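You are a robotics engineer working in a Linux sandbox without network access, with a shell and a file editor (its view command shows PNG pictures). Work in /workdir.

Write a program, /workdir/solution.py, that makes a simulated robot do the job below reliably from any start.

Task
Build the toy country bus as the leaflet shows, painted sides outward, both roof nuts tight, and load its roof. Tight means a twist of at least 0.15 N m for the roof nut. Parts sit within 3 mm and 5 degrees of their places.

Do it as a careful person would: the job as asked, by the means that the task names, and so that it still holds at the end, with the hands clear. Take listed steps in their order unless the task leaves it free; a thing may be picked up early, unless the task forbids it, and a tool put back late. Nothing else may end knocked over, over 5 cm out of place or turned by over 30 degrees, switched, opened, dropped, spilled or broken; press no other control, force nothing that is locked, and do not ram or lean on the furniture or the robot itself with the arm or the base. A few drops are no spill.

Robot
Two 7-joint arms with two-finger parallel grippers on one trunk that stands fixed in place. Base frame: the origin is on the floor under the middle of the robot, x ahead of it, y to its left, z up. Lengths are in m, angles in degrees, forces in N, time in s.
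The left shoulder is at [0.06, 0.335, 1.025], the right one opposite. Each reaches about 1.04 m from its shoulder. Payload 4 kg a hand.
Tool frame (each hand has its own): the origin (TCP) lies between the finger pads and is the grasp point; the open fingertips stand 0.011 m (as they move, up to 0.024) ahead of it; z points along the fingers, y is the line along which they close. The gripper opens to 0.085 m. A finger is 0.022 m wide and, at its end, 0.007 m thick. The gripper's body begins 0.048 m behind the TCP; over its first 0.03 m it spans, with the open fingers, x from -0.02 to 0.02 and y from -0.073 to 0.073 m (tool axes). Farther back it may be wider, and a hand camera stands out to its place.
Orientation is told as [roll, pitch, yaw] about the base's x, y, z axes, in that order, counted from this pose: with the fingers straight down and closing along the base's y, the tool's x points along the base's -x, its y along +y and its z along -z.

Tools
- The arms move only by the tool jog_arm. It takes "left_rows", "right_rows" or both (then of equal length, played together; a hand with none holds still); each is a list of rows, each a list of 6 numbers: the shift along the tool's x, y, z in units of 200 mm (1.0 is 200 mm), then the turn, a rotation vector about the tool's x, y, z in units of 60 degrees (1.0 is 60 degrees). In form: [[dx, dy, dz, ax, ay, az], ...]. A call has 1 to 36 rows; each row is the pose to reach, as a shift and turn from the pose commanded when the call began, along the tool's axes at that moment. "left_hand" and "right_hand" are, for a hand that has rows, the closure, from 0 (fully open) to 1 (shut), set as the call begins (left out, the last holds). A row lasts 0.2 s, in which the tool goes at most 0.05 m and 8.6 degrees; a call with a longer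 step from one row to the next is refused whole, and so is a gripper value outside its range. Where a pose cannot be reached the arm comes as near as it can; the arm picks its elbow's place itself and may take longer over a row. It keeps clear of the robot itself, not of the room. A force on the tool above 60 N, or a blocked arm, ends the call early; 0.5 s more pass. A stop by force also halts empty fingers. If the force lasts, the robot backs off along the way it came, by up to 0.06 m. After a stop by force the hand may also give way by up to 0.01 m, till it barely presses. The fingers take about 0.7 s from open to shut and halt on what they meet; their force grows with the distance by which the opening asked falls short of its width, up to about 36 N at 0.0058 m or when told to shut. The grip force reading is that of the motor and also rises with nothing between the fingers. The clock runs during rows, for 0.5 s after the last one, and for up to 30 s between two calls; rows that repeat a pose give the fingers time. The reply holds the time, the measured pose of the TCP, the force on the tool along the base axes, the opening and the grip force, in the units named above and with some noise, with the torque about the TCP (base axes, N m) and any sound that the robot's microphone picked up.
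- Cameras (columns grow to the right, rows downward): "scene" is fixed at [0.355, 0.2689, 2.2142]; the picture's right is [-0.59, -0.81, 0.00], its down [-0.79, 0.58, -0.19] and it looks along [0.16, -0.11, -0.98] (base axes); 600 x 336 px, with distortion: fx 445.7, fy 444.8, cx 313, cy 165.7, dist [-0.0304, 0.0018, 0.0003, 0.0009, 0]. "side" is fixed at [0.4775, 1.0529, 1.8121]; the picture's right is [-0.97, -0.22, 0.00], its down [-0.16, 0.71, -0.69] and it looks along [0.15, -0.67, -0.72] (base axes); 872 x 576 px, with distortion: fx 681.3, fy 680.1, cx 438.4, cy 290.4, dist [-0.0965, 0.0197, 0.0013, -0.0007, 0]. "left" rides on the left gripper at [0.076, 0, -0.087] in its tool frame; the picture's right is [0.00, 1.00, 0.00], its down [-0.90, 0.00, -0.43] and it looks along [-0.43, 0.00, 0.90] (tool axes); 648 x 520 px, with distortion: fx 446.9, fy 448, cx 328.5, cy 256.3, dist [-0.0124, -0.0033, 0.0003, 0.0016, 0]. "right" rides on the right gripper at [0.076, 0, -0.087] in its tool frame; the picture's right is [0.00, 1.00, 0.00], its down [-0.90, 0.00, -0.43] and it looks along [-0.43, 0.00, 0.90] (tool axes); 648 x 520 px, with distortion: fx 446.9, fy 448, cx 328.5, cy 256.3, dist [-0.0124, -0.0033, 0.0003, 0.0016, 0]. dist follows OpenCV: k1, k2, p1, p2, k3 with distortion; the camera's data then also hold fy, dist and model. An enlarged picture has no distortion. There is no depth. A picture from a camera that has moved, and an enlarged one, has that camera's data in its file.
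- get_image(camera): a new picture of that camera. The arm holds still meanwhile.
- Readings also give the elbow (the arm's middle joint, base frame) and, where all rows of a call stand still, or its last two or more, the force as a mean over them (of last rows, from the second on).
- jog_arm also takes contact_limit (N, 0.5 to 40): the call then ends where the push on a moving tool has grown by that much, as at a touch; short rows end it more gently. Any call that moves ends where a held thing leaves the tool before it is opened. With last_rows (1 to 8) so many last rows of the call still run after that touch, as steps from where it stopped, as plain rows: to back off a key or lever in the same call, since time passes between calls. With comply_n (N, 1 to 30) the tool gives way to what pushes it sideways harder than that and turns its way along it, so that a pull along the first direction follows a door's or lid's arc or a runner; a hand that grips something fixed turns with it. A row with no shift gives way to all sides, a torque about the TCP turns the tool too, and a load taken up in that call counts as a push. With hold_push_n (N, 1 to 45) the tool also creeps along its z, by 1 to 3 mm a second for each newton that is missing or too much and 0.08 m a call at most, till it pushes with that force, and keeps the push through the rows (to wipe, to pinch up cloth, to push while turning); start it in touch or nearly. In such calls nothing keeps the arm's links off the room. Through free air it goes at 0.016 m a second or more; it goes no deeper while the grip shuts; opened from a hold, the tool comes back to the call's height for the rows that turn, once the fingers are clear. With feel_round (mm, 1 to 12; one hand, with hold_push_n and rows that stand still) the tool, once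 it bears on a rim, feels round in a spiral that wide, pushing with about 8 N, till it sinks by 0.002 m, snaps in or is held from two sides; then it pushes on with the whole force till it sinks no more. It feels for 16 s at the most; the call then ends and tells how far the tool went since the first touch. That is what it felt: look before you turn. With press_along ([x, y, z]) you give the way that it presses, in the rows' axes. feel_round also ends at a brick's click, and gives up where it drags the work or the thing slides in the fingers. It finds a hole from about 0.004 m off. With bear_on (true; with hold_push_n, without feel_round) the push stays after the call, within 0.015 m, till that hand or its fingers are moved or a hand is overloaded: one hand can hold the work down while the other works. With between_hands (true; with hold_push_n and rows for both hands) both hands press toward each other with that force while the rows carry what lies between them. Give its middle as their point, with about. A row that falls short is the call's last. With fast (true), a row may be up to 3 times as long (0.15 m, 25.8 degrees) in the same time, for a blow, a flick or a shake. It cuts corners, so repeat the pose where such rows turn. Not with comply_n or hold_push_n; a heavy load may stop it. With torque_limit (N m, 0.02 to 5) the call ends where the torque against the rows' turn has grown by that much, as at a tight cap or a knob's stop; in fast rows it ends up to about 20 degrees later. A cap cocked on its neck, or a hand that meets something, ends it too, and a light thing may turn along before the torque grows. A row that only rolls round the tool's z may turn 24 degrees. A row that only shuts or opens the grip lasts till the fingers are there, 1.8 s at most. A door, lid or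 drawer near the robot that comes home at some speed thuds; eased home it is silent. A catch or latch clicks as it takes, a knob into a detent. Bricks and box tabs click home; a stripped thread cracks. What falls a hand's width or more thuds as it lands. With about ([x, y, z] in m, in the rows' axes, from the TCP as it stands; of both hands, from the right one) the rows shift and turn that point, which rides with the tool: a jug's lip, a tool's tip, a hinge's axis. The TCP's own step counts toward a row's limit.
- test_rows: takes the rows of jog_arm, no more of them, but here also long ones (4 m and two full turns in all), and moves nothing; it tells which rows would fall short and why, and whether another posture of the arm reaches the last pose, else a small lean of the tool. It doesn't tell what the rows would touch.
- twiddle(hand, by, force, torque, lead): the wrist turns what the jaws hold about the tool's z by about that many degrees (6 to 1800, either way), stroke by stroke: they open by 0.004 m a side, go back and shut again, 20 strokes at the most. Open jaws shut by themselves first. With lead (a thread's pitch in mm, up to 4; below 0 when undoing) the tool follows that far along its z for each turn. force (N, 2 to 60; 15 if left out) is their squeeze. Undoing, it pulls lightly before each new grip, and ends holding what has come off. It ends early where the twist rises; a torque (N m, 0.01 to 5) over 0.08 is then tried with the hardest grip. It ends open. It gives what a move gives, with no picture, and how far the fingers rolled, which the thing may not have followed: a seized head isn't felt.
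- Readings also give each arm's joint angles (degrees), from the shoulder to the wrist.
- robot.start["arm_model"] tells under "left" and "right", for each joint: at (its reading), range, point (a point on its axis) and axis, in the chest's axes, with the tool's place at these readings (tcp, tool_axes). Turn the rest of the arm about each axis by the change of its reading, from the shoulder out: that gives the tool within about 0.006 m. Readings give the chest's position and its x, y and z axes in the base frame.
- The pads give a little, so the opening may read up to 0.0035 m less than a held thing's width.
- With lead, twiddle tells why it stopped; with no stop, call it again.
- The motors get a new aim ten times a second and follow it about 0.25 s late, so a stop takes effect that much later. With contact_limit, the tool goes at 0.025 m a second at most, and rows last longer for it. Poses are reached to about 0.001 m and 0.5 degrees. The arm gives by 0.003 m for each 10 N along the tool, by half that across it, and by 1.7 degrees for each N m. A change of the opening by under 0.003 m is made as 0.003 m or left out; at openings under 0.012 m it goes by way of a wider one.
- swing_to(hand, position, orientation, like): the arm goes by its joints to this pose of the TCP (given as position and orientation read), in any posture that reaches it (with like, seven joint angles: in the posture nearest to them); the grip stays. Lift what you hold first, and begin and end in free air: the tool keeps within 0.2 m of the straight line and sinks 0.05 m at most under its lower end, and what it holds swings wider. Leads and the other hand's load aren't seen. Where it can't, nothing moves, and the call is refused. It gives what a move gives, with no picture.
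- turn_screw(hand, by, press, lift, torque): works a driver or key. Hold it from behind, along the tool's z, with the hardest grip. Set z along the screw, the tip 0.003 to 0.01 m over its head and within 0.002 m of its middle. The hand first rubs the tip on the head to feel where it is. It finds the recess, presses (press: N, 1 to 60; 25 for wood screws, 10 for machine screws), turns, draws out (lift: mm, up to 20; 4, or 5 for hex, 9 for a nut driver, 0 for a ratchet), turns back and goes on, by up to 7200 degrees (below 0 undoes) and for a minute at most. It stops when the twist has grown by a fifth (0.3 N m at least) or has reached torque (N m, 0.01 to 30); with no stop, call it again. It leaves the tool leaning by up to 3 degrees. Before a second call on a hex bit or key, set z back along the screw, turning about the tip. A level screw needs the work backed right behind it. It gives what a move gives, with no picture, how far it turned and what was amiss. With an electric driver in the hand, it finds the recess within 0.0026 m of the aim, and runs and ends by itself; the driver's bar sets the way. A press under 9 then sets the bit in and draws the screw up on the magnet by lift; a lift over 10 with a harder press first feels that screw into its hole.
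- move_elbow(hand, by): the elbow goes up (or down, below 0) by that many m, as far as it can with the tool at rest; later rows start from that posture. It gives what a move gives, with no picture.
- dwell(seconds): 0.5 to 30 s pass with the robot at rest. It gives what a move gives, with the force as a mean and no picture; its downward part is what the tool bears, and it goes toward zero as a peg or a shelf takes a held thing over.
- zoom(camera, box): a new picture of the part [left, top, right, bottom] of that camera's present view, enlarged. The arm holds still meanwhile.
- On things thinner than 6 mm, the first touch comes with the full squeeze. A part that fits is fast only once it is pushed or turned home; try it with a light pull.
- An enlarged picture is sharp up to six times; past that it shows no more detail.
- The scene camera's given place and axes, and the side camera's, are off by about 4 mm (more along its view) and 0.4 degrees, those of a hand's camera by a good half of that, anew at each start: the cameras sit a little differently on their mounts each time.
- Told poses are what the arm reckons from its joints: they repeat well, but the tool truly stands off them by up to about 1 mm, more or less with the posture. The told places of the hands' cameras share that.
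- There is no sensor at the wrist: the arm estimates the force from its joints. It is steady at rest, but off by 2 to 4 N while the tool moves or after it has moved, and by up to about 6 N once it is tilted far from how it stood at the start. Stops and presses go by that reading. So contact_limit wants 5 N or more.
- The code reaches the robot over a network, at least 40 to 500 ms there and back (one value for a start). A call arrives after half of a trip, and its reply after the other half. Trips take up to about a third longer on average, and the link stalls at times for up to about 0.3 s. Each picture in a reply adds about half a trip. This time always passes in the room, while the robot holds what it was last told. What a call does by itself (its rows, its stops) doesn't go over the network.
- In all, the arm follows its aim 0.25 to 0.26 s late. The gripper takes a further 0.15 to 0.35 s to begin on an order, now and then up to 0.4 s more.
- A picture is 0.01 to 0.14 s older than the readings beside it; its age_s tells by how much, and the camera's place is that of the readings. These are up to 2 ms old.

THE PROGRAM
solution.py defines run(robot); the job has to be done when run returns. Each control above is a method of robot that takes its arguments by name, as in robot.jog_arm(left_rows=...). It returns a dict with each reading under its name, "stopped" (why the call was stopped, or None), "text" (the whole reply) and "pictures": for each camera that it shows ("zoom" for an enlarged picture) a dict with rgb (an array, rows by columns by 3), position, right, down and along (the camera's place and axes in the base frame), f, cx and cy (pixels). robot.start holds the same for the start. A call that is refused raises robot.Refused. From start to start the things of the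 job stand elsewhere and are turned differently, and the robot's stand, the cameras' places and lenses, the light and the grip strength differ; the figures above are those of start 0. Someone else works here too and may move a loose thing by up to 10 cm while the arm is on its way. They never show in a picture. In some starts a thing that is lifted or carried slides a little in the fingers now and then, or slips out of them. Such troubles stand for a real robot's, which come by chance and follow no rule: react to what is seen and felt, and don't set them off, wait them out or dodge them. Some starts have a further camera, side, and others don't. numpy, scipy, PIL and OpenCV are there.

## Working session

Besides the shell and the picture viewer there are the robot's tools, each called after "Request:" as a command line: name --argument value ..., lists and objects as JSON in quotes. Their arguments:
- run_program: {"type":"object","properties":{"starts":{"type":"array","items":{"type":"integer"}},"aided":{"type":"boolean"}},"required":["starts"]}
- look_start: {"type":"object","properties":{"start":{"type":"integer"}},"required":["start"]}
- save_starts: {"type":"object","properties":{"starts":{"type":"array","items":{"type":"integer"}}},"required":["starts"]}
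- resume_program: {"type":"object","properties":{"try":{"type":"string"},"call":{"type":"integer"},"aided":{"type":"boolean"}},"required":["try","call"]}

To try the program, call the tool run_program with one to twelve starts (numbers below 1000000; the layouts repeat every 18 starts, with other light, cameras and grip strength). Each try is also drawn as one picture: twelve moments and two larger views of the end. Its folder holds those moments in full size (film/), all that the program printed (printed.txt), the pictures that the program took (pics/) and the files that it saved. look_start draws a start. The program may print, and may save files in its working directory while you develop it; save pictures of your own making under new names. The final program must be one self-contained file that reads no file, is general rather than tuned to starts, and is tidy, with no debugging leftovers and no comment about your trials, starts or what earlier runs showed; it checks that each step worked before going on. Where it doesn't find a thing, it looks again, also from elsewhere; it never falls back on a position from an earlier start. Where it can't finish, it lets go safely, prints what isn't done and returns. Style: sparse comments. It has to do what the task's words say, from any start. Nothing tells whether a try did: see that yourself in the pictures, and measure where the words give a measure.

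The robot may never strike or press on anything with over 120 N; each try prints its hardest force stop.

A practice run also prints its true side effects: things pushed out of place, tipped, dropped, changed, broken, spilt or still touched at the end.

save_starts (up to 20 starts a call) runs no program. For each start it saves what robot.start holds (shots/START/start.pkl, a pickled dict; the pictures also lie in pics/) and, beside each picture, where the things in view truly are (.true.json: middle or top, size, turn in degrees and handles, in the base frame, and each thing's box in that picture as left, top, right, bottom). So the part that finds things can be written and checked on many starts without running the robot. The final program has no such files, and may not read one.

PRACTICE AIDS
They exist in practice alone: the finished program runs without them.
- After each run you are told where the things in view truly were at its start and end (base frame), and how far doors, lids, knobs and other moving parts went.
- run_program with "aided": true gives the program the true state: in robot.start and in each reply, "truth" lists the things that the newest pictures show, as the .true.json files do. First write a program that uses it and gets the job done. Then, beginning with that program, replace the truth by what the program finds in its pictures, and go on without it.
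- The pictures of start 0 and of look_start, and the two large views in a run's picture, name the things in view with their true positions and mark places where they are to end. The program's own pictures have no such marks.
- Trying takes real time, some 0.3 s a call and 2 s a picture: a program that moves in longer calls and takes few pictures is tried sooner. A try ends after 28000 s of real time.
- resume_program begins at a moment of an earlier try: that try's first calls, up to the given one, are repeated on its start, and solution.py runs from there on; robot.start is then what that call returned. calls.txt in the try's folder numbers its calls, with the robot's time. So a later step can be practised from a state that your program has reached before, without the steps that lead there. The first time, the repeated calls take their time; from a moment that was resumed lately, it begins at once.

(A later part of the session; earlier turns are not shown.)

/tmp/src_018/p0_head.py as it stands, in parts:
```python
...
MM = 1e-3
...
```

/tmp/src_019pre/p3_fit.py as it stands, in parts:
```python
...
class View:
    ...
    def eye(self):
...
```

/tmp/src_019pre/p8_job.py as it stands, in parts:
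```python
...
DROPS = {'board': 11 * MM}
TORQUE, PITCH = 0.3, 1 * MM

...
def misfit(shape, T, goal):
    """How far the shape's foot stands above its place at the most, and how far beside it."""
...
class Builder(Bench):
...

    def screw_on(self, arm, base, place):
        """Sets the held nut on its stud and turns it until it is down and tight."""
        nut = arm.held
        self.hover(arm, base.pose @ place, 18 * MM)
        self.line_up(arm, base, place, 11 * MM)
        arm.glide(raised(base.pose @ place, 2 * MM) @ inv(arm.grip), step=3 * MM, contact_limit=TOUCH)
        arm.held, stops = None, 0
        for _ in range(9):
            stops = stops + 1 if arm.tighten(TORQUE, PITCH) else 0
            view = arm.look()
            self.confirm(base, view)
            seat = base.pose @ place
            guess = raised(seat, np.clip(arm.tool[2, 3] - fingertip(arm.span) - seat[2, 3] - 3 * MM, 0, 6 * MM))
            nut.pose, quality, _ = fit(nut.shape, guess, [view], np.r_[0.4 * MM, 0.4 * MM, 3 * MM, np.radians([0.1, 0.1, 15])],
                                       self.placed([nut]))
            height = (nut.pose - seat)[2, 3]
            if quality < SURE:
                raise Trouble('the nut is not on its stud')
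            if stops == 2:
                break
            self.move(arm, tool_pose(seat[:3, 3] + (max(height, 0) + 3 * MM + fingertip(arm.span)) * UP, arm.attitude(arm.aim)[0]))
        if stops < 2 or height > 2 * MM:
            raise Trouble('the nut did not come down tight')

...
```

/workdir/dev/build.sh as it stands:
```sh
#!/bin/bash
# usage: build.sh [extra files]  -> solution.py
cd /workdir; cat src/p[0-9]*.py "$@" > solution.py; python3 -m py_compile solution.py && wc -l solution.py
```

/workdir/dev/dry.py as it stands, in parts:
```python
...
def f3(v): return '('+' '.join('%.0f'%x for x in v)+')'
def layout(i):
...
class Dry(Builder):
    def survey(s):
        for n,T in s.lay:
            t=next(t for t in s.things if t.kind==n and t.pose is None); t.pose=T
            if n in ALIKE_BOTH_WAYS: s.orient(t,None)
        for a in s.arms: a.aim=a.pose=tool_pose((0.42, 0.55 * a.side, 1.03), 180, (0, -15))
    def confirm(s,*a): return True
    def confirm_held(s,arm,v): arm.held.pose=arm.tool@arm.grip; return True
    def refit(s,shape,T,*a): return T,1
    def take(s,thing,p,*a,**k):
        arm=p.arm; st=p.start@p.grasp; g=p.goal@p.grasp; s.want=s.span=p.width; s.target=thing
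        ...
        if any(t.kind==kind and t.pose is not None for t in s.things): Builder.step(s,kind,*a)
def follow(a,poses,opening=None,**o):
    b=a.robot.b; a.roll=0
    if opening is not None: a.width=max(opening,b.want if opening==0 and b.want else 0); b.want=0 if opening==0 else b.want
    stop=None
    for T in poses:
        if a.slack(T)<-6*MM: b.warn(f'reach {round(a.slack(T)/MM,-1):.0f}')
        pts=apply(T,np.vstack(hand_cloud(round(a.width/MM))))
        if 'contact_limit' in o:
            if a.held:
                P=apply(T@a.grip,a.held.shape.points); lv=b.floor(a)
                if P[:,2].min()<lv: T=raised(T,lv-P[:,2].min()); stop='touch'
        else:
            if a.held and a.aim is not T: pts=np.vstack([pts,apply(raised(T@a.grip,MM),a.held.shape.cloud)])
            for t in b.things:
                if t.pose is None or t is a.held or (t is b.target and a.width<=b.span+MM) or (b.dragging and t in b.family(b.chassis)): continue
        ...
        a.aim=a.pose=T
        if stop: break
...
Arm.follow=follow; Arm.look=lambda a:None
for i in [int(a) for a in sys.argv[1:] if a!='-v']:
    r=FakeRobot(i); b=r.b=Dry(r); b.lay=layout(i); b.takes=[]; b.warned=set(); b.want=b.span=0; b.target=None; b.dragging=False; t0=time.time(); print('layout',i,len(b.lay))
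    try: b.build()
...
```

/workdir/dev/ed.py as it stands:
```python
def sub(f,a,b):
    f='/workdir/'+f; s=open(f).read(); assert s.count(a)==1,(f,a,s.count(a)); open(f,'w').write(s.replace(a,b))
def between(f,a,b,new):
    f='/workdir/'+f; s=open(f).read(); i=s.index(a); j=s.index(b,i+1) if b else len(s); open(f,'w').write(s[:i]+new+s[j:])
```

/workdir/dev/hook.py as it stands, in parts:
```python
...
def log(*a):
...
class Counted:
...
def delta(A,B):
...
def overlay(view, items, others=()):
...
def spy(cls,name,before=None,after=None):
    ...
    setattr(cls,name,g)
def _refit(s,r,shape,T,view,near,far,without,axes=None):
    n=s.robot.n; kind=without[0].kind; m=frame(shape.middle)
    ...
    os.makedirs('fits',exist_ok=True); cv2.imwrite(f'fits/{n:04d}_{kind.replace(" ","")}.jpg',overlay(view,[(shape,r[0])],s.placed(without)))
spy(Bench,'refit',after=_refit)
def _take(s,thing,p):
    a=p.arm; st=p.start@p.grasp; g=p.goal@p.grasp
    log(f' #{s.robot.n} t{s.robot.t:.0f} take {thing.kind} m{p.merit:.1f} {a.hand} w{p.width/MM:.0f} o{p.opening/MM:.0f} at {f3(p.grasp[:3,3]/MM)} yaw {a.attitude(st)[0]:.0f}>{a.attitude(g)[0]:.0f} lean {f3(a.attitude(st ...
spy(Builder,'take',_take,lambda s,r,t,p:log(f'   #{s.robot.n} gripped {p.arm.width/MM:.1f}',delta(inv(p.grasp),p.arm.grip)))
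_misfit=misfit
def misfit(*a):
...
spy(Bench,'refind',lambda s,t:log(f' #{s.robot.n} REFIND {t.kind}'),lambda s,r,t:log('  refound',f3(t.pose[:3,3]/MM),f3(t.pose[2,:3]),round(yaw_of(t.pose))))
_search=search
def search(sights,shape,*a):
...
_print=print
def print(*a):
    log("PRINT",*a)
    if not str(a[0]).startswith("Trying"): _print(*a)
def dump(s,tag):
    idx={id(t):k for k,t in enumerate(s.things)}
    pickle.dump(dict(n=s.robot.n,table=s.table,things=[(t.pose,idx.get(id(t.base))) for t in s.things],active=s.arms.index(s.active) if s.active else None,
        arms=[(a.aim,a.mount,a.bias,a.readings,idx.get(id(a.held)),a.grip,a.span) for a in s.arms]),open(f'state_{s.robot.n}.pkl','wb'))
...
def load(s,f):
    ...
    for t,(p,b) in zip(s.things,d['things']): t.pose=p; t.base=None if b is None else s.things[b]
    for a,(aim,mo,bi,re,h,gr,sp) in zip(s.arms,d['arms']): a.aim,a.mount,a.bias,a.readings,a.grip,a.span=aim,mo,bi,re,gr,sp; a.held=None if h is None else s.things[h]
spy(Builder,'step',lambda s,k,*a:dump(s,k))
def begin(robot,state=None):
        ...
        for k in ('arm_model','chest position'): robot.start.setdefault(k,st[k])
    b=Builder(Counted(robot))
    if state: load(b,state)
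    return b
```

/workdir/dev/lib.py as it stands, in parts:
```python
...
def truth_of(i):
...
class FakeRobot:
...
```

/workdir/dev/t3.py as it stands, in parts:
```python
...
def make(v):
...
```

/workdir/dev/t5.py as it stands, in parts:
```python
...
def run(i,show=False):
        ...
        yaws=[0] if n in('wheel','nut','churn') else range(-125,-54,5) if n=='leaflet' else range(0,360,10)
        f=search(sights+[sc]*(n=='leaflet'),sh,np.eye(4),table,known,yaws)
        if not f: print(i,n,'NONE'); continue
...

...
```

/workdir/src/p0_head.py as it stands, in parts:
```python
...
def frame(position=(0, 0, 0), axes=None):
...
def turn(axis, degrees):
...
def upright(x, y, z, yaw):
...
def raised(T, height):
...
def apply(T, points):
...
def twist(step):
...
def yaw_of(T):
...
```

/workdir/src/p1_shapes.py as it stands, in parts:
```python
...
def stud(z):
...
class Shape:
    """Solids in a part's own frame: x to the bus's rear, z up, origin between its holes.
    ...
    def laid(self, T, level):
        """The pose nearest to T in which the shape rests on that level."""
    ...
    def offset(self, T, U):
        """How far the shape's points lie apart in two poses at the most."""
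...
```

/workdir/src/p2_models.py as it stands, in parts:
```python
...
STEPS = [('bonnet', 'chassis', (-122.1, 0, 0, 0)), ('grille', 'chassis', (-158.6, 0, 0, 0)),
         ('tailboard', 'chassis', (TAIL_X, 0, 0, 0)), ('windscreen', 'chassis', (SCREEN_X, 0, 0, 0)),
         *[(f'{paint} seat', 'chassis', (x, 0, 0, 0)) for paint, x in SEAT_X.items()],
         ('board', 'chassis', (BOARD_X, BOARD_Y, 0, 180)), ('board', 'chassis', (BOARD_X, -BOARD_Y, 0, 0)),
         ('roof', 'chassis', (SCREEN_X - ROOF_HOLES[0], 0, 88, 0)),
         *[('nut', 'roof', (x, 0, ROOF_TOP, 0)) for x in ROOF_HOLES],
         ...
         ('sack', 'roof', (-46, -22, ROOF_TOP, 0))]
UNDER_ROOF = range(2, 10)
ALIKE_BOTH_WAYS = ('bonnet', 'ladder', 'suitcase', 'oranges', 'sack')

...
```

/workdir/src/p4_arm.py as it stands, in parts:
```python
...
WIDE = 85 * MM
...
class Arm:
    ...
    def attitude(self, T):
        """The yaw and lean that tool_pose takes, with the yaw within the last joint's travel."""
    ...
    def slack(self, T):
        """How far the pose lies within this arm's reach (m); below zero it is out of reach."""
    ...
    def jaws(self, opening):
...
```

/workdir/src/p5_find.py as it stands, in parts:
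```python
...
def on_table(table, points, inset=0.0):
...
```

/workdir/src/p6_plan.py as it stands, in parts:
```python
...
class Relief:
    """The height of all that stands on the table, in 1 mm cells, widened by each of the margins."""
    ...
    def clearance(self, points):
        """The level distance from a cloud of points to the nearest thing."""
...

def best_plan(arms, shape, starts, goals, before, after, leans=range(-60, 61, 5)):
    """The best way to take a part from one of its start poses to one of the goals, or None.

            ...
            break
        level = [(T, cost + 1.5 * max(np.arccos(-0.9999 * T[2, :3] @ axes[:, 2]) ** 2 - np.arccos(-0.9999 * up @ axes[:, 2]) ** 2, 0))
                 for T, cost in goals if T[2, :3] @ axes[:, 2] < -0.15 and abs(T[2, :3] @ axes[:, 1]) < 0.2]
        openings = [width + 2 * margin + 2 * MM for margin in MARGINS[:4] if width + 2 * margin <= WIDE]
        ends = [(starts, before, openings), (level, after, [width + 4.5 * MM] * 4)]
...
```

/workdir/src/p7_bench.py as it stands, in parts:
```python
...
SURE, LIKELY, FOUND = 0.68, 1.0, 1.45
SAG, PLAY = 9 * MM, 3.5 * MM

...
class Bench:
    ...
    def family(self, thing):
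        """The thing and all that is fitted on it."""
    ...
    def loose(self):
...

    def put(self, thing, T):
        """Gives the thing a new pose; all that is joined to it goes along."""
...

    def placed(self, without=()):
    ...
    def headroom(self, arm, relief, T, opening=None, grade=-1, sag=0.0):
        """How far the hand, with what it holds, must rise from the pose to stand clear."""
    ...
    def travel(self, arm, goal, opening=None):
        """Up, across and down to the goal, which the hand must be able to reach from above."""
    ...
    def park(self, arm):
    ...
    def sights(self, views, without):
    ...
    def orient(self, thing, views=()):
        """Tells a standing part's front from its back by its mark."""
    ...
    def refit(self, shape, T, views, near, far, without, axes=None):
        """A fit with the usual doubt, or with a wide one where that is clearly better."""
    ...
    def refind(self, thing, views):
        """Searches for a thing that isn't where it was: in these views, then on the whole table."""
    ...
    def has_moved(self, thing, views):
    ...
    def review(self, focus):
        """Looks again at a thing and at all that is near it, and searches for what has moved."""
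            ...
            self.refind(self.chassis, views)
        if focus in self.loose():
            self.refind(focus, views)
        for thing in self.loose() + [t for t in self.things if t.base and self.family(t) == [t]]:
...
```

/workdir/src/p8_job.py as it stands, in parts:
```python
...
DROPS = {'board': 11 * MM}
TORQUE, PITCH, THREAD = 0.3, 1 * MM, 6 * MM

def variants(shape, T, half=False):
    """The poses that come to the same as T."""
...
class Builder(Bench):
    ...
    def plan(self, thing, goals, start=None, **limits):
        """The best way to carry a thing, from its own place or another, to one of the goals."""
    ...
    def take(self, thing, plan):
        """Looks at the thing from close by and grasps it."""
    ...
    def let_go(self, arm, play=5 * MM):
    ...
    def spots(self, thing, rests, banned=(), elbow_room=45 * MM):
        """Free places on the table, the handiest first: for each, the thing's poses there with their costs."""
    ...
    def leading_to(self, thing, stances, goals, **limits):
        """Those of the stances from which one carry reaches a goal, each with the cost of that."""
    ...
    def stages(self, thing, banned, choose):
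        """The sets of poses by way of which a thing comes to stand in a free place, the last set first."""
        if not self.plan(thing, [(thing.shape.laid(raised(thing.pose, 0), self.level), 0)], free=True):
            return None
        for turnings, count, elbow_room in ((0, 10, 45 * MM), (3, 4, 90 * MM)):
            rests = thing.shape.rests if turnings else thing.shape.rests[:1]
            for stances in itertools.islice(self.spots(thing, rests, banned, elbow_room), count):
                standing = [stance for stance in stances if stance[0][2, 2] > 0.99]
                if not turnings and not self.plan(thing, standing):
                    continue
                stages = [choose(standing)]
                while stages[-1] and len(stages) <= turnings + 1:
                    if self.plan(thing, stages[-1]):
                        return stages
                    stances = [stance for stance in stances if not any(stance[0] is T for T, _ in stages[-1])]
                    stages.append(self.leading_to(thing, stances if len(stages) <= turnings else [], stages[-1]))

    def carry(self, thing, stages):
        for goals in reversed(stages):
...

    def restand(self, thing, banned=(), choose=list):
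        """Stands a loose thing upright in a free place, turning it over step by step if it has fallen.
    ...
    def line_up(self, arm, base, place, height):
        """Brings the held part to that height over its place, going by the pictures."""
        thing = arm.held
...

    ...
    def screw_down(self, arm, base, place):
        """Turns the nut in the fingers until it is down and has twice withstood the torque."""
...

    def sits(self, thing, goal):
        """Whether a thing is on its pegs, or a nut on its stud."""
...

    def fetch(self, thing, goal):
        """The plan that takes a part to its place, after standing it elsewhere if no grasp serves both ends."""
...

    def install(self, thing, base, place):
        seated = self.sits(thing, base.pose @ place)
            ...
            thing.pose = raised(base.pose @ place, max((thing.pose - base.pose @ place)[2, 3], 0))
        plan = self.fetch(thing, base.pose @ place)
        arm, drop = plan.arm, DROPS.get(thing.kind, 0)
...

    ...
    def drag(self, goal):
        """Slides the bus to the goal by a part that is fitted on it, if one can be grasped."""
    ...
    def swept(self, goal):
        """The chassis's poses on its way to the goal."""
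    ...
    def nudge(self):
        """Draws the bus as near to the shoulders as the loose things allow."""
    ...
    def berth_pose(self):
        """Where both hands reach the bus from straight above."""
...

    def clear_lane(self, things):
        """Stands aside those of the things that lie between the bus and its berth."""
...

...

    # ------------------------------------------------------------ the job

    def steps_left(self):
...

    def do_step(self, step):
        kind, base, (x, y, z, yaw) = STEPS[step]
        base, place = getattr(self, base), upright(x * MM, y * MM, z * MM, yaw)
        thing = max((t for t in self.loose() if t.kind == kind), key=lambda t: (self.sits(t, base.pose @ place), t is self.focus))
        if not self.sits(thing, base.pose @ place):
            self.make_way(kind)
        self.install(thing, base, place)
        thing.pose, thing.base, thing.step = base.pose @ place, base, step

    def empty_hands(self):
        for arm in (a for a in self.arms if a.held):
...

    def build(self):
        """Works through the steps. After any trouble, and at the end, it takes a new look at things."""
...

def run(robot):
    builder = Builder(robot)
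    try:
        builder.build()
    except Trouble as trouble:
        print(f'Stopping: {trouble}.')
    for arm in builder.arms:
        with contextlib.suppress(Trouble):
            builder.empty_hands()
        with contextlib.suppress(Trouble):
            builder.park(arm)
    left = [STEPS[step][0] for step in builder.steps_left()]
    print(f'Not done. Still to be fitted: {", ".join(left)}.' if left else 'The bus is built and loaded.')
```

```bash
cd /workdir/dev; python3 - <<'EOF'
from ed import *
P='src/p8_job.py'; B='src/p7_bench.py'
between(P,"        if not self.plan(thing, [(thing.shape.laid(raised","    def carry(",'''        for turnings, count, elbow_room in ((0, 10, 45 * MM), (3, 4, 90 * MM)):
            rests = thing.shape.rests if turnings else thing.shape.rests[:1]
            for stances in itertools.islice(self.spots(thing, rests, banned, elbow_room), count):
                stages = [self.plan(thing, stances) and choose([stance for stance in stances if stance[0][2, 2] > 0.99])]
                while stages[-1]:
                    if self.plan(thing, stages[-1]):
                        return stages
                    stances = [stance for stance in stances if not any(stance[0] is T for T, _ in stages[-1])]
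                    stages.append(len(stages) <= turnings and self.leading_to(thing, stances, stages[-1]))

''')
between(P,"    def sits(","    def fetch(","")
between(P,"    def install(","        plan = self.fetch(",'''    def install(self, thing, step):
        (base, place), seated = self.site(step), self.sits(thing, step)
        if seated:
            thing.pose = raised(base.pose @ place, max((thing.pose - base.pose @ place)[2, 3], 0))
''')
between(P,"    def clear_lane(","    # ------------------------------------------------------------ the job",'''    def clear_lane(self, things, goal):
        """Stands aside those of the things that lie on the bus's way to the goal."""
        lane = [(self.chassis.shape, T) for T in self.swept(self.berth_pose()) + [self.chassis.pose]]
        relief = Relief([(self.chassis.shape, T) for T in self.swept(goal)], self.table)
        for thing in sorted(things, key=lambda t: t.pose[0, 3]):
            if relief.clearance(apply(thing.pose, thing.shape.cloud)) < 12 * MM:
                self.restand(thing, lane)

    def make_way(self, thing):
        """Brings the bus nearer, as far as the next part needs it, and keeps it free of loose things."""
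        berth = self.berth_pose()
        if thing.kind == 'green seat':
            self.clear_lane([t for t in self.loose() if t.kind == 'board'], berth)
        if thing.kind in ('grille', 'green seat'):
            self.nudge()
        if thing.kind in ('board', 'roof') and self.chassis.shape.offset(self.chassis.pose, berth) > 30 * MM:
            self.clear_lane(self.loose(), berth)
            self.drag(berth)
        self.clear_lane([t for t in self.loose() if t is not thing], self.chassis.pose)

''')
between(P,"    def do_step(","    def empty_hands(",'''    def do_step(self, step):
        parts = [thing for thing in self.loose() if thing.kind == STEPS[step][0]]
        thing = self.focus = max(parts, key=lambda t: (self.sits(t, step), t is self.focus))
        if not self.sits(thing, step):
            self.make_way(thing)
        if thing.kind == 'nut' or not self.sits(thing, step):
            self.install(thing, step)
        self.join(thing, step)

''')
sub(P,"TORQUE, PITCH, THREAD = 0.3, 1 * MM, 6 * MM","TORQUE, PITCH = 0.3, 1 * MM")
sub(B,"SAG, PLAY = 9 * MM, 3.5 * MM","SAG, PLAY, THREAD = 9 * MM, 3.5 * MM, 6 * MM")
sub(B,"    def put(self, thing, T):",'''    def site(self, step):
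        """What the part of a step stands on, and its place there."""
        _, base, (x, y, z, yaw) = STEPS[step]
        return getattr(self, base), upright(x * MM, y * MM, z * MM, yaw)

    def sits(self, thing, step):
        """Whether a part is on the pegs of that step, or a nut on its stud."""
        base, place = self.site(step)
        above, beside = thing.shape.misfit(thing.pose, base.pose @ place)
        return thing.stands and beside < PLAY and abs(above) < PLAY + THREAD * (thing.kind == 'nut')

    def join(self, thing, step):
        base, place = self.site(step)
        thing.pose, thing.base, thing.step = base.pose @ place, base, step

    def put(self, thing, T):''')
between(B,"        if focus in self.loose():\n",None,'''        others = [t for t in self.loose() if t is not focus]
        if focus in self.loose():
            self.refind(focus, views)
        others += [t for t in self.things if t.base and self.family(t) == [t] and not (self.roof.base and t.step in LOCKED_IN)]
        for thing in (t for t in others if self.has_moved(t, views)):
            step, thing.base, thing.step = thing.step, None, None
            with contextlib.suppress(Trouble):
                self.refind(thing, views)
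            if step is not None and self.sits(thing, step):
                self.join(thing, step)
''')
sub('src/p2_models.py',"UNDER_ROOF = range(2, 10)\n","LOCKED_IN = [k for k, (kind, _, _) in enumerate(STEPS) if kind.split()[-1] in ('tailboard', 'windscreen', 'seat', 'board', 'nut')]\n")
# hooks
H='dev/hook.py'
between(H,"def _refit(","spy(Bench,'refit'",'''def _refit(s,r,shape,T,views,near,far,without,axes=None):
    n=s.robot.n; kind=without[0].kind; m=frame(shape.middle)
    log(f'   #{n} fit {kind}{" held" if axes is not None else ""} q{r[1]:.2f}',delta(T@m,r[0]@m))
    os.makedirs('fits',exist_ok=True); cv2.imwrite(f'fits/{n:04d}_{kind.replace(" ","")}.jpg',overlay(views[-1],[(shape,r[0])],s.placed(without)))
''')
between(H,"_misfit=misfit","_search=search",'''_misfit=Shape.misfit
def _mf(*a):
    r=_misfit(*a); import sys; n=sys._getframe(1).f_code.co_name
    if n!='sits' or r[1]<0.02: log('     misfit',n,f3(np.array(r)/MM))
    return r
Shape.misfit=_mf
def f2(v): return '('+' '.join('%.2f'%x for x in v)+')'
spy(Bench,'refind',lambda s,t,v:log(f' #{s.robot.n} REFIND {t.kind}'),lambda s,r,t,v:log('  refound',f3(t.middle/MM),f2(t.pose[2,:3]),round(yaw_of(t.pose))))
spy(Bench,'review',lambda s,t:dump(s,'review '+t.kind))
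_sf=search_freely
def search_freely(sights,shape,places,level,others,last):
    m,T=_sf(sights,shape,places,level,others,last); log(f'  free m{m:.2f}',f3(apply(T,shape.middle)/MM),f2(T[2,:3]),round(yaw_of(T)))
    os.makedirs('fits',exist_ok=True); ims=[overlay(s.view,[(shape,T)],others) for s in sights[:4]]
    if len(ims)==4: cv2.imwrite(f'fits/{BENCH[0].robot.n:04d}_free.jpg',cv2.resize(np.vstack([np.hstack(ims[:2]),np.hstack(ims[2:])]),(648,520),interpolation=cv2.INTER_AREA))
    return m,T
BENCH=[]
''')
sub(H,"from {f3(p.start[:2,3]/MM)} to {f3(p.goal[:2,3]/MM)}')","from {f3(p.start[:2,3]/MM)} to {f3(p.goal[:2,3]/MM)}'+('' if min(p.start[2,2],p.goal[2,2])>0.99 else f' up {f2(p.start[2,:3])}>{f2(p.goal[2,:3])} lean2 {f3(a.attitude(g)[1])}'))")
sub(H,"""    if not str(a[0]).startswith("Trying"): _print(*a)""","""    _print(str(a[0])[:110])""")
sub(H,"things=[(t.pose,idx.get(id(t.base))) for t in s.things],","things=[(t.pose,idx.get(id(t.base))) for t in s.things],steps=[t.step for t in s.things],focus=idx[id(s.focus)],")
sub(H,"""    for a,(aim,mo,bi,re,h,gr,sp) in zip(s.arms,d['arms']): a.aim,""","""    if 'steps' in d:
        s.focus=s.things[d['focus']]
        for t,k in zip(s.things,d['steps']): t.step=k
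    else:
        for t in s.things:
            if t.base: t.step=next(k for k in range(len(STEPS)) if STEPS[k][0]==t.kind and s.sits(t,k))
    s.survey=lambda:None
    for a,(aim,mo,bi,re,h,gr,sp) in zip(s.arms,d['arms']): a.aim,""")
sub(H,"spy(Builder,'step',lambda s,k,*a:dump(s,k))","spy(Builder,'do_step',lambda s,k:dump(s,STEPS[k][0]))")
sub(H,"    b=Builder(Counted(robot))\n","    b=Builder(Counted(robot)); BENCH[:]=[b]\n")
sub('src/p8_job.py','''def run(robot):
    builder = Builder(robot)
    try:
        builder.build()
    except Trouble as trouble:
        print(f'Stopping: {trouble}.')
    for arm in builder.arms:
        with contextlib.suppress(Trouble):
            builder.empty_hands()
        with contextlib.suppress(Trouble):
            builder.park(arm)
    left = [STEPS[step][0] for step in builder.steps_left()]
    print(f'Not done. Still to be fitted: {", ".join(left)}.' if left else 'The bus is built and loaded.')
''','''    def finish(self):
        """Lets go, draws the hands clear and tells what is left undone."""
        with contextlib.suppress(Trouble):
            self.empty_hands()
        for arm in self.arms:
            with contextlib.suppress(Trouble):
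                self.park(arm)
        left = [STEPS[step][0] for step in self.steps_left()]
        print(f'Not done. Still to be fitted: {", ".join(left)}.' if left else 'The bus is built and loaded.')


def run(robot):
    builder = Builder(robot)
    try:
        builder.build()
    except Trouble as trouble:
        print(f'Stopping: {trouble}.')
    builder.finish()
''')
sub('src/p8_job.py',"                return\n\n\n    def finish","                return\n\n    def finish")
open('/workdir/dev/e8.py','w').write('''def run(robot):
    b=begin(robot)
    try: b.build()
    except (Trouble,SystemExit) as e: print('END '+repr(e))
    except Exception: log(traceback.format_exc()); print('CRASH')
    b.finish()
''')
# dry run
D='dev/dry.py'
sub(D,"            if n in ALIKE_BOTH_WAYS: s.orient(t,None)\n","            if n in ALIKE_BOTH_WAYS and T[:3,0]@s.chassis.pose[:3,0]<0: t.pose=T@turn('z',180)\n")
sub(D,"    def refit(s,shape,T,*a): return T,1\n","    def refit(s,shape,T,*a): return T,1,100\n    def review(s,*a): pass\n    def orient(s,*a): pass\n    def loose(s): return [t for t in Builder.loose(s) if t.pose is not None]\n    def steps_left(s): return [k for k in Builder.steps_left(s) if any(t.kind==STEPS[k][0] for t in s.loose())]\n")
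between(D,"    def screw_on(","def follow(",'''    def screw_down(s,arm,base,place):
        s.travel(arm,base.pose@place@inv(arm.grip)); s.let_go(arm)
''')
sub(D,"for i in [int(a) for a in sys.argv[1:] if a!='-v']:\n    r=FakeRobot(i); b=r.b=Dry(r); b.lay=layout(i); b.takes=[]; b.warned=set(); b.want=b.span=0; b.target=None; b.dragging=False; t0","def make(i):\n    r=FakeRobot(i); b=r.b=Dry(r); b.lay=layout(i); b.takes=[]; b.warned=set(); b.want=b.span=0; b.target=None; b.dragging=False; return b\nfor i in [int(a) for a in sys.argv[1:] if a!='-v' and __name__=='__main__']:\n    b=make(i); t0")
sub('dev/t5.py',"sh,np.eye(4),table,known,yaws","sh,table,known,yaws")
EOF
export OMP_NUM_THREADS=1 OPENBLAS_NUM_THREADS=1; cp /tmp/all.txt /tmp/all_old.txt; timeout 500 python3 dry.py -v 13 2>&1 | cut -c1-170
```

```text
layout 13 22
   bonnet m3.9 left w56 o68 at (0 0 30) yaw 179>187 lean (-0 -10) ease 182 48 (609 212)>(764 182)
   bonnet m3.4 left w56 o68 at (0 0 30) yaw 187>184 lean (1 -10) ease 48 59 (764 182)>(762 222)
   grille m3.5 left w68 o80 at (-8 0 32) yaw 273>274 lean (-10 -1) ease 86 23 (657 511)>(760 259)
   tailboard m3.3 left w16 o28 at (0 -5 90) yaw 201>184 lean (9 -23) ease 142 21 (651 355)>(779 -22)
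   windscreen m3.1 left w12 o24 at (0 -2 98) yaw 201>184 lean (4 -9) ease 151 35 (663 456)>(765 185)
   board m4.0 left w12 o24 at (0 0 27) yaw 269>274 lean (0 -0) ease 51 106 (550 64)>(674 416)
   board m2.9 left w12 o20 at (0 0 37) yaw 270>274 lean (0 -0) ease 73 155 (668 108)>(614 440)
   bonnet m3.3 left w56 o68 at (-2 0 32) yaw 94>82 lean (-15 -1) ease 22 28 (762 222)>(740 251)
   green seat m2.1 left w74 o85 at (5 0 44) yaw 97>82 lean (0 -0) ease 58 26 (584 -69)>(729 176)
   orange seat m3.6 left w8 o20 at (9 -5 58) yaw 162>172 lean (-6 -19) ease 40 127 (612 -211)>(723 134)
   purple seat m3.8 left w8 o20 at (9 0 48) yaw 177>172 lean (-0 -5) ease 26 37 (590 -140)>(718 92)
   teal seat m0.8 left w74 o85 at (8 0 38) yaw 74>82 lean (-34 10) ease 7 40 (579 -277)>(712 51)
   crest m4.0 left w12 o24 at (0 0 27) yaw 164>172 lean (0 -0) ease 171 192 (611 285)>(578 296)
   sack m3.9 right w34 o46 at (0 0 34) yaw 90>82 lean (0 -0) ease 67 89 (655 -82)>(566 -268)
   orange seat m3.8 left w8 o20 at (9 0 48) yaw 172>180 lean (-1 -5) ease 45 68 (723 134)>(615 -27)
   board m2.3 left w12 o24 at (-5 0 35) yaw 274>90 lean (5 0) ease 106 14 (674 416)>(660 -49)
   board m2.8 left w12 o24 at (5 0 35) yaw 94>90 lean (0 -0) ease 116 71 (614 440)>(570 -49)
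   roof m2.8 left w6 o18 at (-3 -53 37) yaw 290>270 lean (-9 -3) ease 12 37 (830 430)>(615 -42)
   nut m1.0 right w25 o37 at (-2 0 27) yaw 154>90 lean (-2 -4) ease 20 114 (783 -309)>(662 -436)
   nut m1.9 right w25 o37 at (0 0 26) yaw 90>270 lean (-0 0) ease 111 13 (662 -436)>(615 54)
   nut m2.3 right w25 o37 at (0 0 26) yaw 96>270 lean (-0 -0) ease 51 100 (727 -402)>(615 -153)
   ladder m3.1 right w38 o50 at (8 0 95) yaw 67>90 lean (9 -4) ease 85 108 (626 -339)>(641 -186)
   crest m3.0 left w12 o24 at (0 0 39) yaw 172>180 lean (0 -0) ease 188 74 (578 296)>(615 80)
   wheel m2.1 right w44 o56 at (-2 0 26) yaw 178>300 lean (-1 -15) ease 28 74 (826 -210)>(615 -108)
   churn m2.8 right w27 o39 at (-5 0 27) yaw 125>150 lean (4 3) ease 9 67 (736 -146)>(593 -54)
   suitcase m3.9 right w20 o32 at (0 0 39) yaw 256>270 lean (-0 0) ease 87 41 (692 -339)>(639 -56)
   oranges m0.9 right w32 o44 at (2 0 30) yaw 98>90 lean (10 1) ease 77 46 (695 -229)>(637 4)
   sack m3.9 right w48 o60 at (0 0 37) yaw 172>180 lean (0 -0) ease 188 53 (566 -268)>(593 4)
   takes 28 28s ['bonnet', 'board', 'orange seat', 'crest', 'sack', 'nut']
```

```bash
cd /workdir/dev; cat > dry2.py <<'EOF'
# every part falls into a random rest near its place just before its step
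from dry import *
import copy
def f2(v): return '('+' '.join('%.1f'%x for x in v)+')'
seed=int(os.environ.get('SEED',0)); only=os.environ.get('ONLY')
for i in [int(a) for a in sys.argv[1:] if a!='-v']:
    rng=np.random.default_rng(seed*100+i); b=make(i); b.survey(); out=[]
    import builtins; P=builtins.print
    while b.steps_left():
        k=b.steps_left()[0]; t=[t for t in b.loose() if t.kind==STEPS[k][0]][0]; b.make_way(t); home=t.pose; b.focus=t
        if not only or only in t.kind:
            rel=b.relief([t])
            for _ in range(300):
                r=rng.integers(1,len(t.shape.rests)); T=frame(t.middle*(1,1,0)+(*rng.normal(size=2)*0.03,b.level))@turn('z',rng.uniform(0,360))@t.shape.rests[r]
                if abs(T[2,0])>0.9 and t.kind=='board' or (t.kind=='roof'): continue
                if rel.clearance(apply(T,t.shape.cloud))>1*MM and on_table(b.table,apply(T,t.shape.points)).all(): t.pose=T; break
        n=len(b.takes); t0=time.time(); up=t.pose[2,:3]; ok=False; gp=b.relief([t]).clearance(apply(t.pose,t.shape.cloud))
        for _ in range(3):
            try: b.do_step(k); ok=True; break
            except Trouble as e: err=e; b.focus=t
        if not only or only in t.kind: print(f'L{i} {t.kind} up{f2(up)} gap{gp/MM:.0f} takes {len(b.takes)-n} {time.time()-t0:.0f}s',[x for x in b.takes[n:] if x!=t.kind] or '','' if ok else f'FAIL {err}',flush=True)
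        if not ok:
            for a in b.arms: a.held=None
            b.join(t,k)
EOF
sed -i 's/if V or (p.merit<1 and thing.kind!=.board.) or p.merit<-1: print/if V or (__name__=="__main__" and ((p.merit<1 and thing.kind!="board") or p.merit<-1)): print/' dry.py
export OMP_NUM_THREADS=1 OPENBLAS_NUM_THREADS=1; (timeout 560 python3 dry2.py 1 > /tmp/a.txt 2>&1 & timeout 560 python3 dry2.py 7 > /tmp/b.txt 2>&1; wait); cat /tmp/a.txt /tmp/b.txt | cut -c1-170
```

```text
L1 bonnet up(0.0 1.0 0.0) gap19 takes 2 8s  
   ! grille: reach -20
   ! grille: reach -10
L1 grille up(0.0 -0.9 -0.3) gap47 takes 5 25s  
L1 tailboard up(0.0 1.0 0.0) gap25 takes 2 4s  
L1 windscreen up(0.0 1.0 0.0) gap31 takes 2 10s  
L1 green seat up(1.0 0.0 0.0) gap20 takes 3 59s  
L1 orange seat up(0.0 1.0 0.0) gap8 takes 2 8s  
L1 purple seat up(1.0 0.0 0.0) gap2 takes 2 6s  
L1 teal seat up(-1.0 0.0 0.0) gap30 takes 2 11s  
L1 board up(0.0 0.0 -1.0) gap22 takes 3 16s  
L1 board up(0.0 0.0 -1.0) gap1 takes 3 20s  
L1 roof up(0.0 0.0 1.0) gap94 takes 1 1s  
   ! nut: reach -10
L1 nut up(0.0 0.0 -1.0) gap36 takes 4 45s  
L1 nut up(-1.0 0.0 0.0) gap37 takes 3 15s  
L1 ladder up(-1.0 0.0 -0.1) gap6 takes 2 9s  
L1 crest up(0.0 0.0 -1.0) gap83 takes 3 21s  
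L1 wheel up(1.0 0.0 0.0) gap31 takes 3 28s  
L1 churn up(-1.0 0.0 0.0) gap31 takes 2 4s  
L1 suitcase up(1.0 0.0 0.0) gap113 takes 3 49s  
L1 oranges up(-1.0 0.0 0.0) gap1 takes 3 34s  
   ! sack: reach -10
L1 sack up(0.0 0.0 -1.0) gap11 takes 3 59s  
   ! bonnet: reach -20
   ! bonnet: reach -10
L7 bonnet up(0.0 0.1 -1.0) gap30 takes 3 47s  
L7 grille up(0.0 0.9 -0.3) gap49 takes 4 40s  
L7 tailboard up(0.0 -1.0 0.0) gap14 takes 2 4s  
L7 windscreen up(0.0 -1.0 0.0) gap77 takes 2 13s  
   ! green seat: reach -10
L7 green seat up(0.0 -1.0 0.0) gap16 takes 3 5s ['bonnet'] 
   ! orange seat: reach -10
L7 orange seat up(0.0 1.0 0.0) gap7 takes 2 4s  
L7 purple seat up(0.0 -1.0 0.0) gap81 takes 2 7s  
L7 teal seat up(0.9 0.0 -0.5) gap31 takes 3 50s  
L7 board up(0.0 0.0 -1.0) gap20 takes 3 15s  
L7 board up(0.0 0.0 -1.0) gap11 takes 3 16s  
L7 roof up(0.0 0.0 1.0) gap47 takes 1 1s  
L7 nut up(-1.0 0.0 0.0) gap60 takes 3 17s  
L7 nut up(-1.0 0.0 0.0) gap105 takes 0 15s  FAIL the hand has no room to move the nut
L7 ladder up(1.0 0.0 -0.1) gap15 takes 2 8s  
   ! crest: reach -10
L7 crest up(1.0 0.0 0.0) gap138 takes 3 24s  
L7 wheel up(-1.0 0.0 0.0) gap18 takes 3 25s  
L7 churn up(1.0 0.0 0.0) gap86 takes 3 20s  
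L7 suitcase up(0.0 1.0 0.0) gap49 takes 2 5s  
L7 oranges up(0.0 -0.7 -0.7) gap48 takes 3 40s  
L7 sack up(0.0 0.0 -1.0) gap70 takes 3 63s  
```

```bash
cd /workdir/dev; python3 - <<'EOF'
from ed import *
sub('dev/dry2.py',"r=rng.integers(1,len(t.shape.rests));","w=np.array([apply(R,t.shape.centre)[2]**-2 for R in t.shape.rests[1:]]); r=1+rng.choice(len(w),p=w/w.sum());")
sub('dev/dry2.py',"if not only or only in t.kind:\n","if not only or t.kind in only.split(','):\n")
sub('dev/dry2.py',"if not only or only in t.kind: print(","if not only or t.kind in only.split(','): print(")
sub('dev/dry2.py',"f'FAIL {err}'","f'FAIL {err} {f3(t.middle/MM)} {yaw_of(t.pose):.0f}'")
EOF
export OMP_NUM_THREADS=1 OPENBLAS_NUM_THREADS=1 ONLY=tailboard,windscreen,board,crest,nut; (timeout 560 python3 dry2.py 1 2 3 > /tmp/a.txt 2>&1 & timeout 560 python3 dry2.py 7 10 13 > /tmp/b.txt 2>&1; wait); cat /tmp/a.txt /tmp/b.txt | cut -c1-170
```

```text
L1 tailboard up(1.0 0.0 0.0) gap12 takes 2 4s  
L1 windscreen up(-1.0 -0.1 0.0) gap39 takes 2 8s  
   ! board: reach -10
   ! board: reach -20
   ! board: reach -30
   ! board: reach -40
   ! board: reach -50
L1 board up(0.0 -1.0 0.0) gap17 takes 3 16s  
L1 board up(0.0 1.0 0.0) gap25 takes 3 20s  
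   ! nut: reach -10
L1 nut up(0.0 0.0 -1.0) gap34 takes 4 47s  
L1 nut up(0.0 0.0 -1.0) gap17 takes 4 38s  
L1 crest up(0.0 0.0 -1.0) gap108 takes 3 23s  
L2 tailboard up(1.0 0.0 0.0) gap10 takes 3 20s  
L2 windscreen up(1.0 0.0 0.0) gap5 takes 2 8s  
   ! board: reach -20
   ! board: reach -30
   ! board: reach -40
   ! board: reach -50
   ! board: reach -60
L2 board up(0.0 -1.0 0.0) gap36 takes 3 13s  
L2 board up(0.0 -1.0 0.0) gap4 takes 3 17s  
L2 nut up(-1.0 0.0 0.0) gap44 takes 3 18s  
L2 nut up(0.0 0.0 -1.0) gap21 takes 4 51s  
L2 crest up(1.0 0.0 0.0) gap73 takes 3 21s  
L3 tailboard up(1.0 0.0 0.0) gap7 takes 2 4s  
L3 windscreen up(-1.0 -0.1 0.0) gap28 takes 2 5s  
L3 board up(0.0 0.0 -1.0) gap10 takes 3 14s  
L3 board up(0.0 -1.0 0.0) gap9 takes 3 18s  
L3 nut up(0.0 0.0 -1.0) gap71 takes 4 45s  
L3 nut up(0.0 0.0 -1.0) gap55 takes 0 19s  FAIL the hand has no room to move the nut (773 -317 746) 22
L3 crest up(-1.0 0.0 0.0) gap84 takes 3 24s  
L7 tailboard up(1.0 0.0 0.0) gap2 takes 3 8s ['crest'] 
L7 windscreen up(1.0 0.0 0.0) gap75 takes 2 8s  
L7 board up(0.0 -1.0 0.0) gap3 takes 3 15s  
L7 board up(0.0 -1.0 0.0) gap50 takes 3 20s  
   ! nut: reach -20
   ! nut: reach -30
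L7 nut up(0.0 0.0 -1.0) gap47 takes 4 43s  
L7 nut up(0.0 0.0 -1.0) gap99 takes 0 23s  FAIL the hand has no room to move the nut (806 -353 746) -175
L7 crest up(1.0 0.0 0.0) gap9 takes 3 23s  
   ! tailboard: reach -10
   ! tailboard: reach -20
   ! tailboard: reach -30
L10 tailboard up(0.0 0.3 -0.9) gap6 takes 3 7s  
L10 windscreen up(1.0 0.0 0.0) gap11 takes 2 10s  
L10 board up(0.0 -1.0 0.0) gap16 takes 3 12s  
L10 board up(0.0 1.0 0.0) gap23 takes 3 18s  
L10 nut up(0.0 0.0 -1.0) gap74 takes 3 18s  
L10 nut up(0.0 0.0 -1.0) gap21 takes 3 17s  
L10 crest up(-1.0 0.0 0.0) gap163 takes 3 22s  
L13 tailboard up(-1.0 0.0 0.0) gap18 takes 2 3s  
L13 windscreen up(1.0 0.0 0.0) gap2 takes 2 7s  
L13 board up(0.0 0.0 -1.0) gap30 takes 3 14s  
L13 board up(0.0 1.0 0.0) gap22 takes 3 19s  
L13 nut up(-1.0 0.0 0.0) gap53 takes 2 3s  
L13 nut up(0.0 0.0 -1.0) gap7 takes 3 16s  
L13 crest up(1.0 0.0 0.0) gap168 takes 3 23s  
```

```bash
cd /workdir/dev; cat > t12.py <<'EOF'
from dry import *
b=make(3); b.survey()
while STEPS[b.steps_left()[0]][0]!='nut': b.do_step(b.steps_left()[0])
t=[t for t in b.loose() if t.kind=='nut'][1]
print([ (f3(R[2,:3]*100)) for R in t.shape.rests])
t.pose=frame((0.773,-0.317,0.74))@turn('z',22)@t.shape.rests[-1]
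base,place=b.site(12); goals=[(T,0) for T in variants(t.shape,base.pose@place)]
for stances in itertools.islice(b.spots(t,t.shape.rests,(),0.09),4):
    print('spot',f3(stances[0][0][:3,3]/MM),len(stances),b.plan(t,stances) and 1)
    st=b.leading_to(t,[s for s in stances if s[0][2,2]>0.99],goals,leans=(0,))
    for k in range(4):
        print('  ',[(f3(T[2,:3]),round(c,1)) for T,c in st][:30:2],len(st),st and b.plan(t,st) and 1)
        if not st: break
        stances=[s for s in stances if not any(s[0] is T for T,_ in st)]
        st=b.leading_to(t,stances,st)
EOF
export OMP_NUM_THREADS=1 OPENBLAS_NUM_THREADS=1; python3 t12.py > /tmp/a.txt & ONLY=board timeout 560 python3 dry2.py -v 2 2>&1 | grep -A12 "teal" | cut -c1-200 | tail -22; wait; cut -c1-220 /tmp/a.txt
```

```text
   teal seat m1.8 left w74 o85 at (10 0 43) yaw 101>93 lean (-29 -6) ease 36 23 (596 -276)>(744 16)
   sack m3.9 right w48 o60 at (0 0 34) yaw 189>183 lean (0 -0) ease 46 151 (709 -149)>(626 -280)
   orange seat m3.8 left w8 o20 at (9 -2 56) yaw 183>180 lean (1 -10) ease 41 89 (740 100)>(615 -26)
   board m-2.3 left w22 o34 at (-2 21 11) yaw 279>240 lean (-10 -2) ease 160 60 (582 440)>(564 435)
   board m-1.0 left w12 o24 at (-83 0 31) yaw 150>270 lean (-30 -52) ease 22 111 (564 435)>(554 440)
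   ! board: reach -20
   ! board: reach -30
   ! board: reach -40
   ! board: reach -50
   ! board: reach -60
   ! board: reach -10
   board m2.3 left w12 o24 at (-5 0 35) yaw 270>90 lean (5 -0) ease 163 13 (554 440)>(660 -49)
L2 board up(0.0 1.0 0.0) gap27 takes 3 16s  
['(0 0 100)', '(100 0 0)', '(-100 0 0)', '(0 0 -100)']
spot (686 404 740) 48 1
   [] 0 []
spot (590 416 740) 48 1
   [] 0 []
spot (662 500 740) 48 None
   [] 0 []
spot (566 512 740) 48 1
   [] 0 []
```

```bash
cd /workdir/dev; python3 - <<'EOF'
from ed import *
sub('src/p8_job.py',"""        for turnings, count, elbow_room in ((0, 10, 45 * MM), (3, 4, 90 * MM)):""","""        for turnings, elbow_room in ((0, 45 * MM), (3, 80 * MM)):""")
sub('src/p8_job.py',"banned, elbow_room), count):","banned, elbow_room), 12):")
between('src/p6_plan.py',"        level = [(T, cost","        openings =",'''        level = [(T, cost + max(strain(T[2, :3] @ axes[:, 2]) - strain(up @ axes[:, 2]), 0))
                 for T, cost in goals if T[2, :3] @ axes[:, 2] < -0.15 and abs(T[2, :3] @ axes[:, 1]) < 0.2]
''')
sub('src/p6_plan.py',"def best_plan(",'''def strain(rise):
    """The cost of leaning the hand, from the upward part of its z axis."""
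    lean = np.arccos(np.clip(-rise, -1, 1))
    return 1.5 * lean ** 2 + 10 * max(lean - 0.95, 0) ** 2


def best_plan(''')
EOF
cat > e11.py <<'EOF'
def run(robot):
    b=begin(robot); b.survey()
    left=robot.start['left_position']; rng=np.random.default_rng(int(abs(left[0]*1e4+left[1]*1e5)))
    sets=[['board','tailboard','crest','green seat','nut','bonnet','suitcase','churn'],['windscreen','ladder','grille','wheel','sack','oranges','purple seat','board']]
    kinds=sets[int(b.chassis.pose[1,3]*1e4)%2] if not KINDS else KINDS
    for kind in kinds:
        t=next(t for t in b.things if t.kind==kind); dump(b,'TEST '+kind)
        try:
            for stances in itertools.islice(b.spots(t,t.shape.rests[:1],(),0.08),8):
                plan=b.plan(t,stances)
                if plan: break
            b.take(t,plan); arm=plan.arm
            g=plan.goal@plan.grasp; axis=plan.goal[:3,1 if kind!='board' else 0]
            if kind in('green seat','bonnet','grille','oranges'): axis=plan.goal[:3,rng.integers(2)]
            opts=[frame(g[:3,3])@twist(np.r_[0,0,0,s*np.radians(58)*axis])@frame(axes=g[:3,:3]) for s in (1,-1)]
            g=max(opts,key=lambda T:arm.slack(raised(T,0.05)))
            g=raised(g,b.headroom(arm,b.relief(),g,WIDE,grade=2)+8*MM)
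            b.travel(arm,g); arm.jaws(WIDE); log('DROPPED',kind)
        except Trouble as e: print('setup '+str(e))
        b.focus=t
        for k in range(4):
            try:
                b.empty_hands(); b.review(b.focus)
                if not t.stands or t.pose[2,2]<0.99: b.restand(t)
                print(f'OK {kind} {f3(t.middle/MM)} {yaw_of(t.pose):.0f}'); break
            except Trouble as e: print('Trouble '+str(e))
            except Exception: log(traceback.format_exc()); print('CRASH'); break
    dump(b,'end'); b.finish()
KINDS=None
EOF
./build.sh hook.py 2>/dev/null; cd /workdir; dev/build.sh dev/hook.py dev/e11.py; cd dev; python3 -c "
from lib import *
for i in range(8):
    print(i,[int(p[1,3]*1e4)%2 for n,p in truth_of(i) if n=='chassis'],end=' ')"; python3 - <<'EOF'
from ed import *
sub('dev/e11.py',"kinds=sets[int(b.chassis.pose[1,3]*1e4)%2] if not KINDS else KINDS","kinds=sets[int('side' in robot.start['pictures'])] if not KINDS else KINDS")
from lib import *
print([(i,'side' in FakeRobot(i).start['pictures']) for i in range(18)])
EOF
cd /workdir; dev/build.sh dev/hook.py dev/e11.py
```

```text
1840 solution.py
1965 solution.py
0 [0] 1 [0] 2 [0] 3 [0] 4 [0] 5 [0] 6 [0] 7 [0] [(0, True), (1, True), (2, True), (3, True), (4, True), (5, True), (6, True), (7, True), (8, True), (9, True), (10, True), (11, True), (12, True), (13, True), (14, True), (15, True), (16, True), (17, True)]
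1965 solution.py
```

```bash
cd /workdir/dev; python3 - <<'EOF'
from ed import *
sub('dev/e11.py',"sets[int('side' in robot.start['pictures'])]","sets[int(left[0]*1e2)%2]")
from lib import *
print([(i,round(FakeRobot(i).start['left_position'][0]*100,2)) for i in range(18)])
EOF
cd /workdir; dev/build.sh dev/hook.py dev/e11.py
```

```text
[(0, 43.45), (1, 49.84), (2, 52.13), (3, 51.37), (4, 49.04), (5, 51.28), (6, 41.77), (7, 49.3), (8, 43.88), (9, 44.25), (10, 43.37), (11, 43.22), (12, 44.32), (13, 44.14), (14, 51.1), (15, 43.65), (16, 49.85), (17, 42.87)]
1965 solution.py
```

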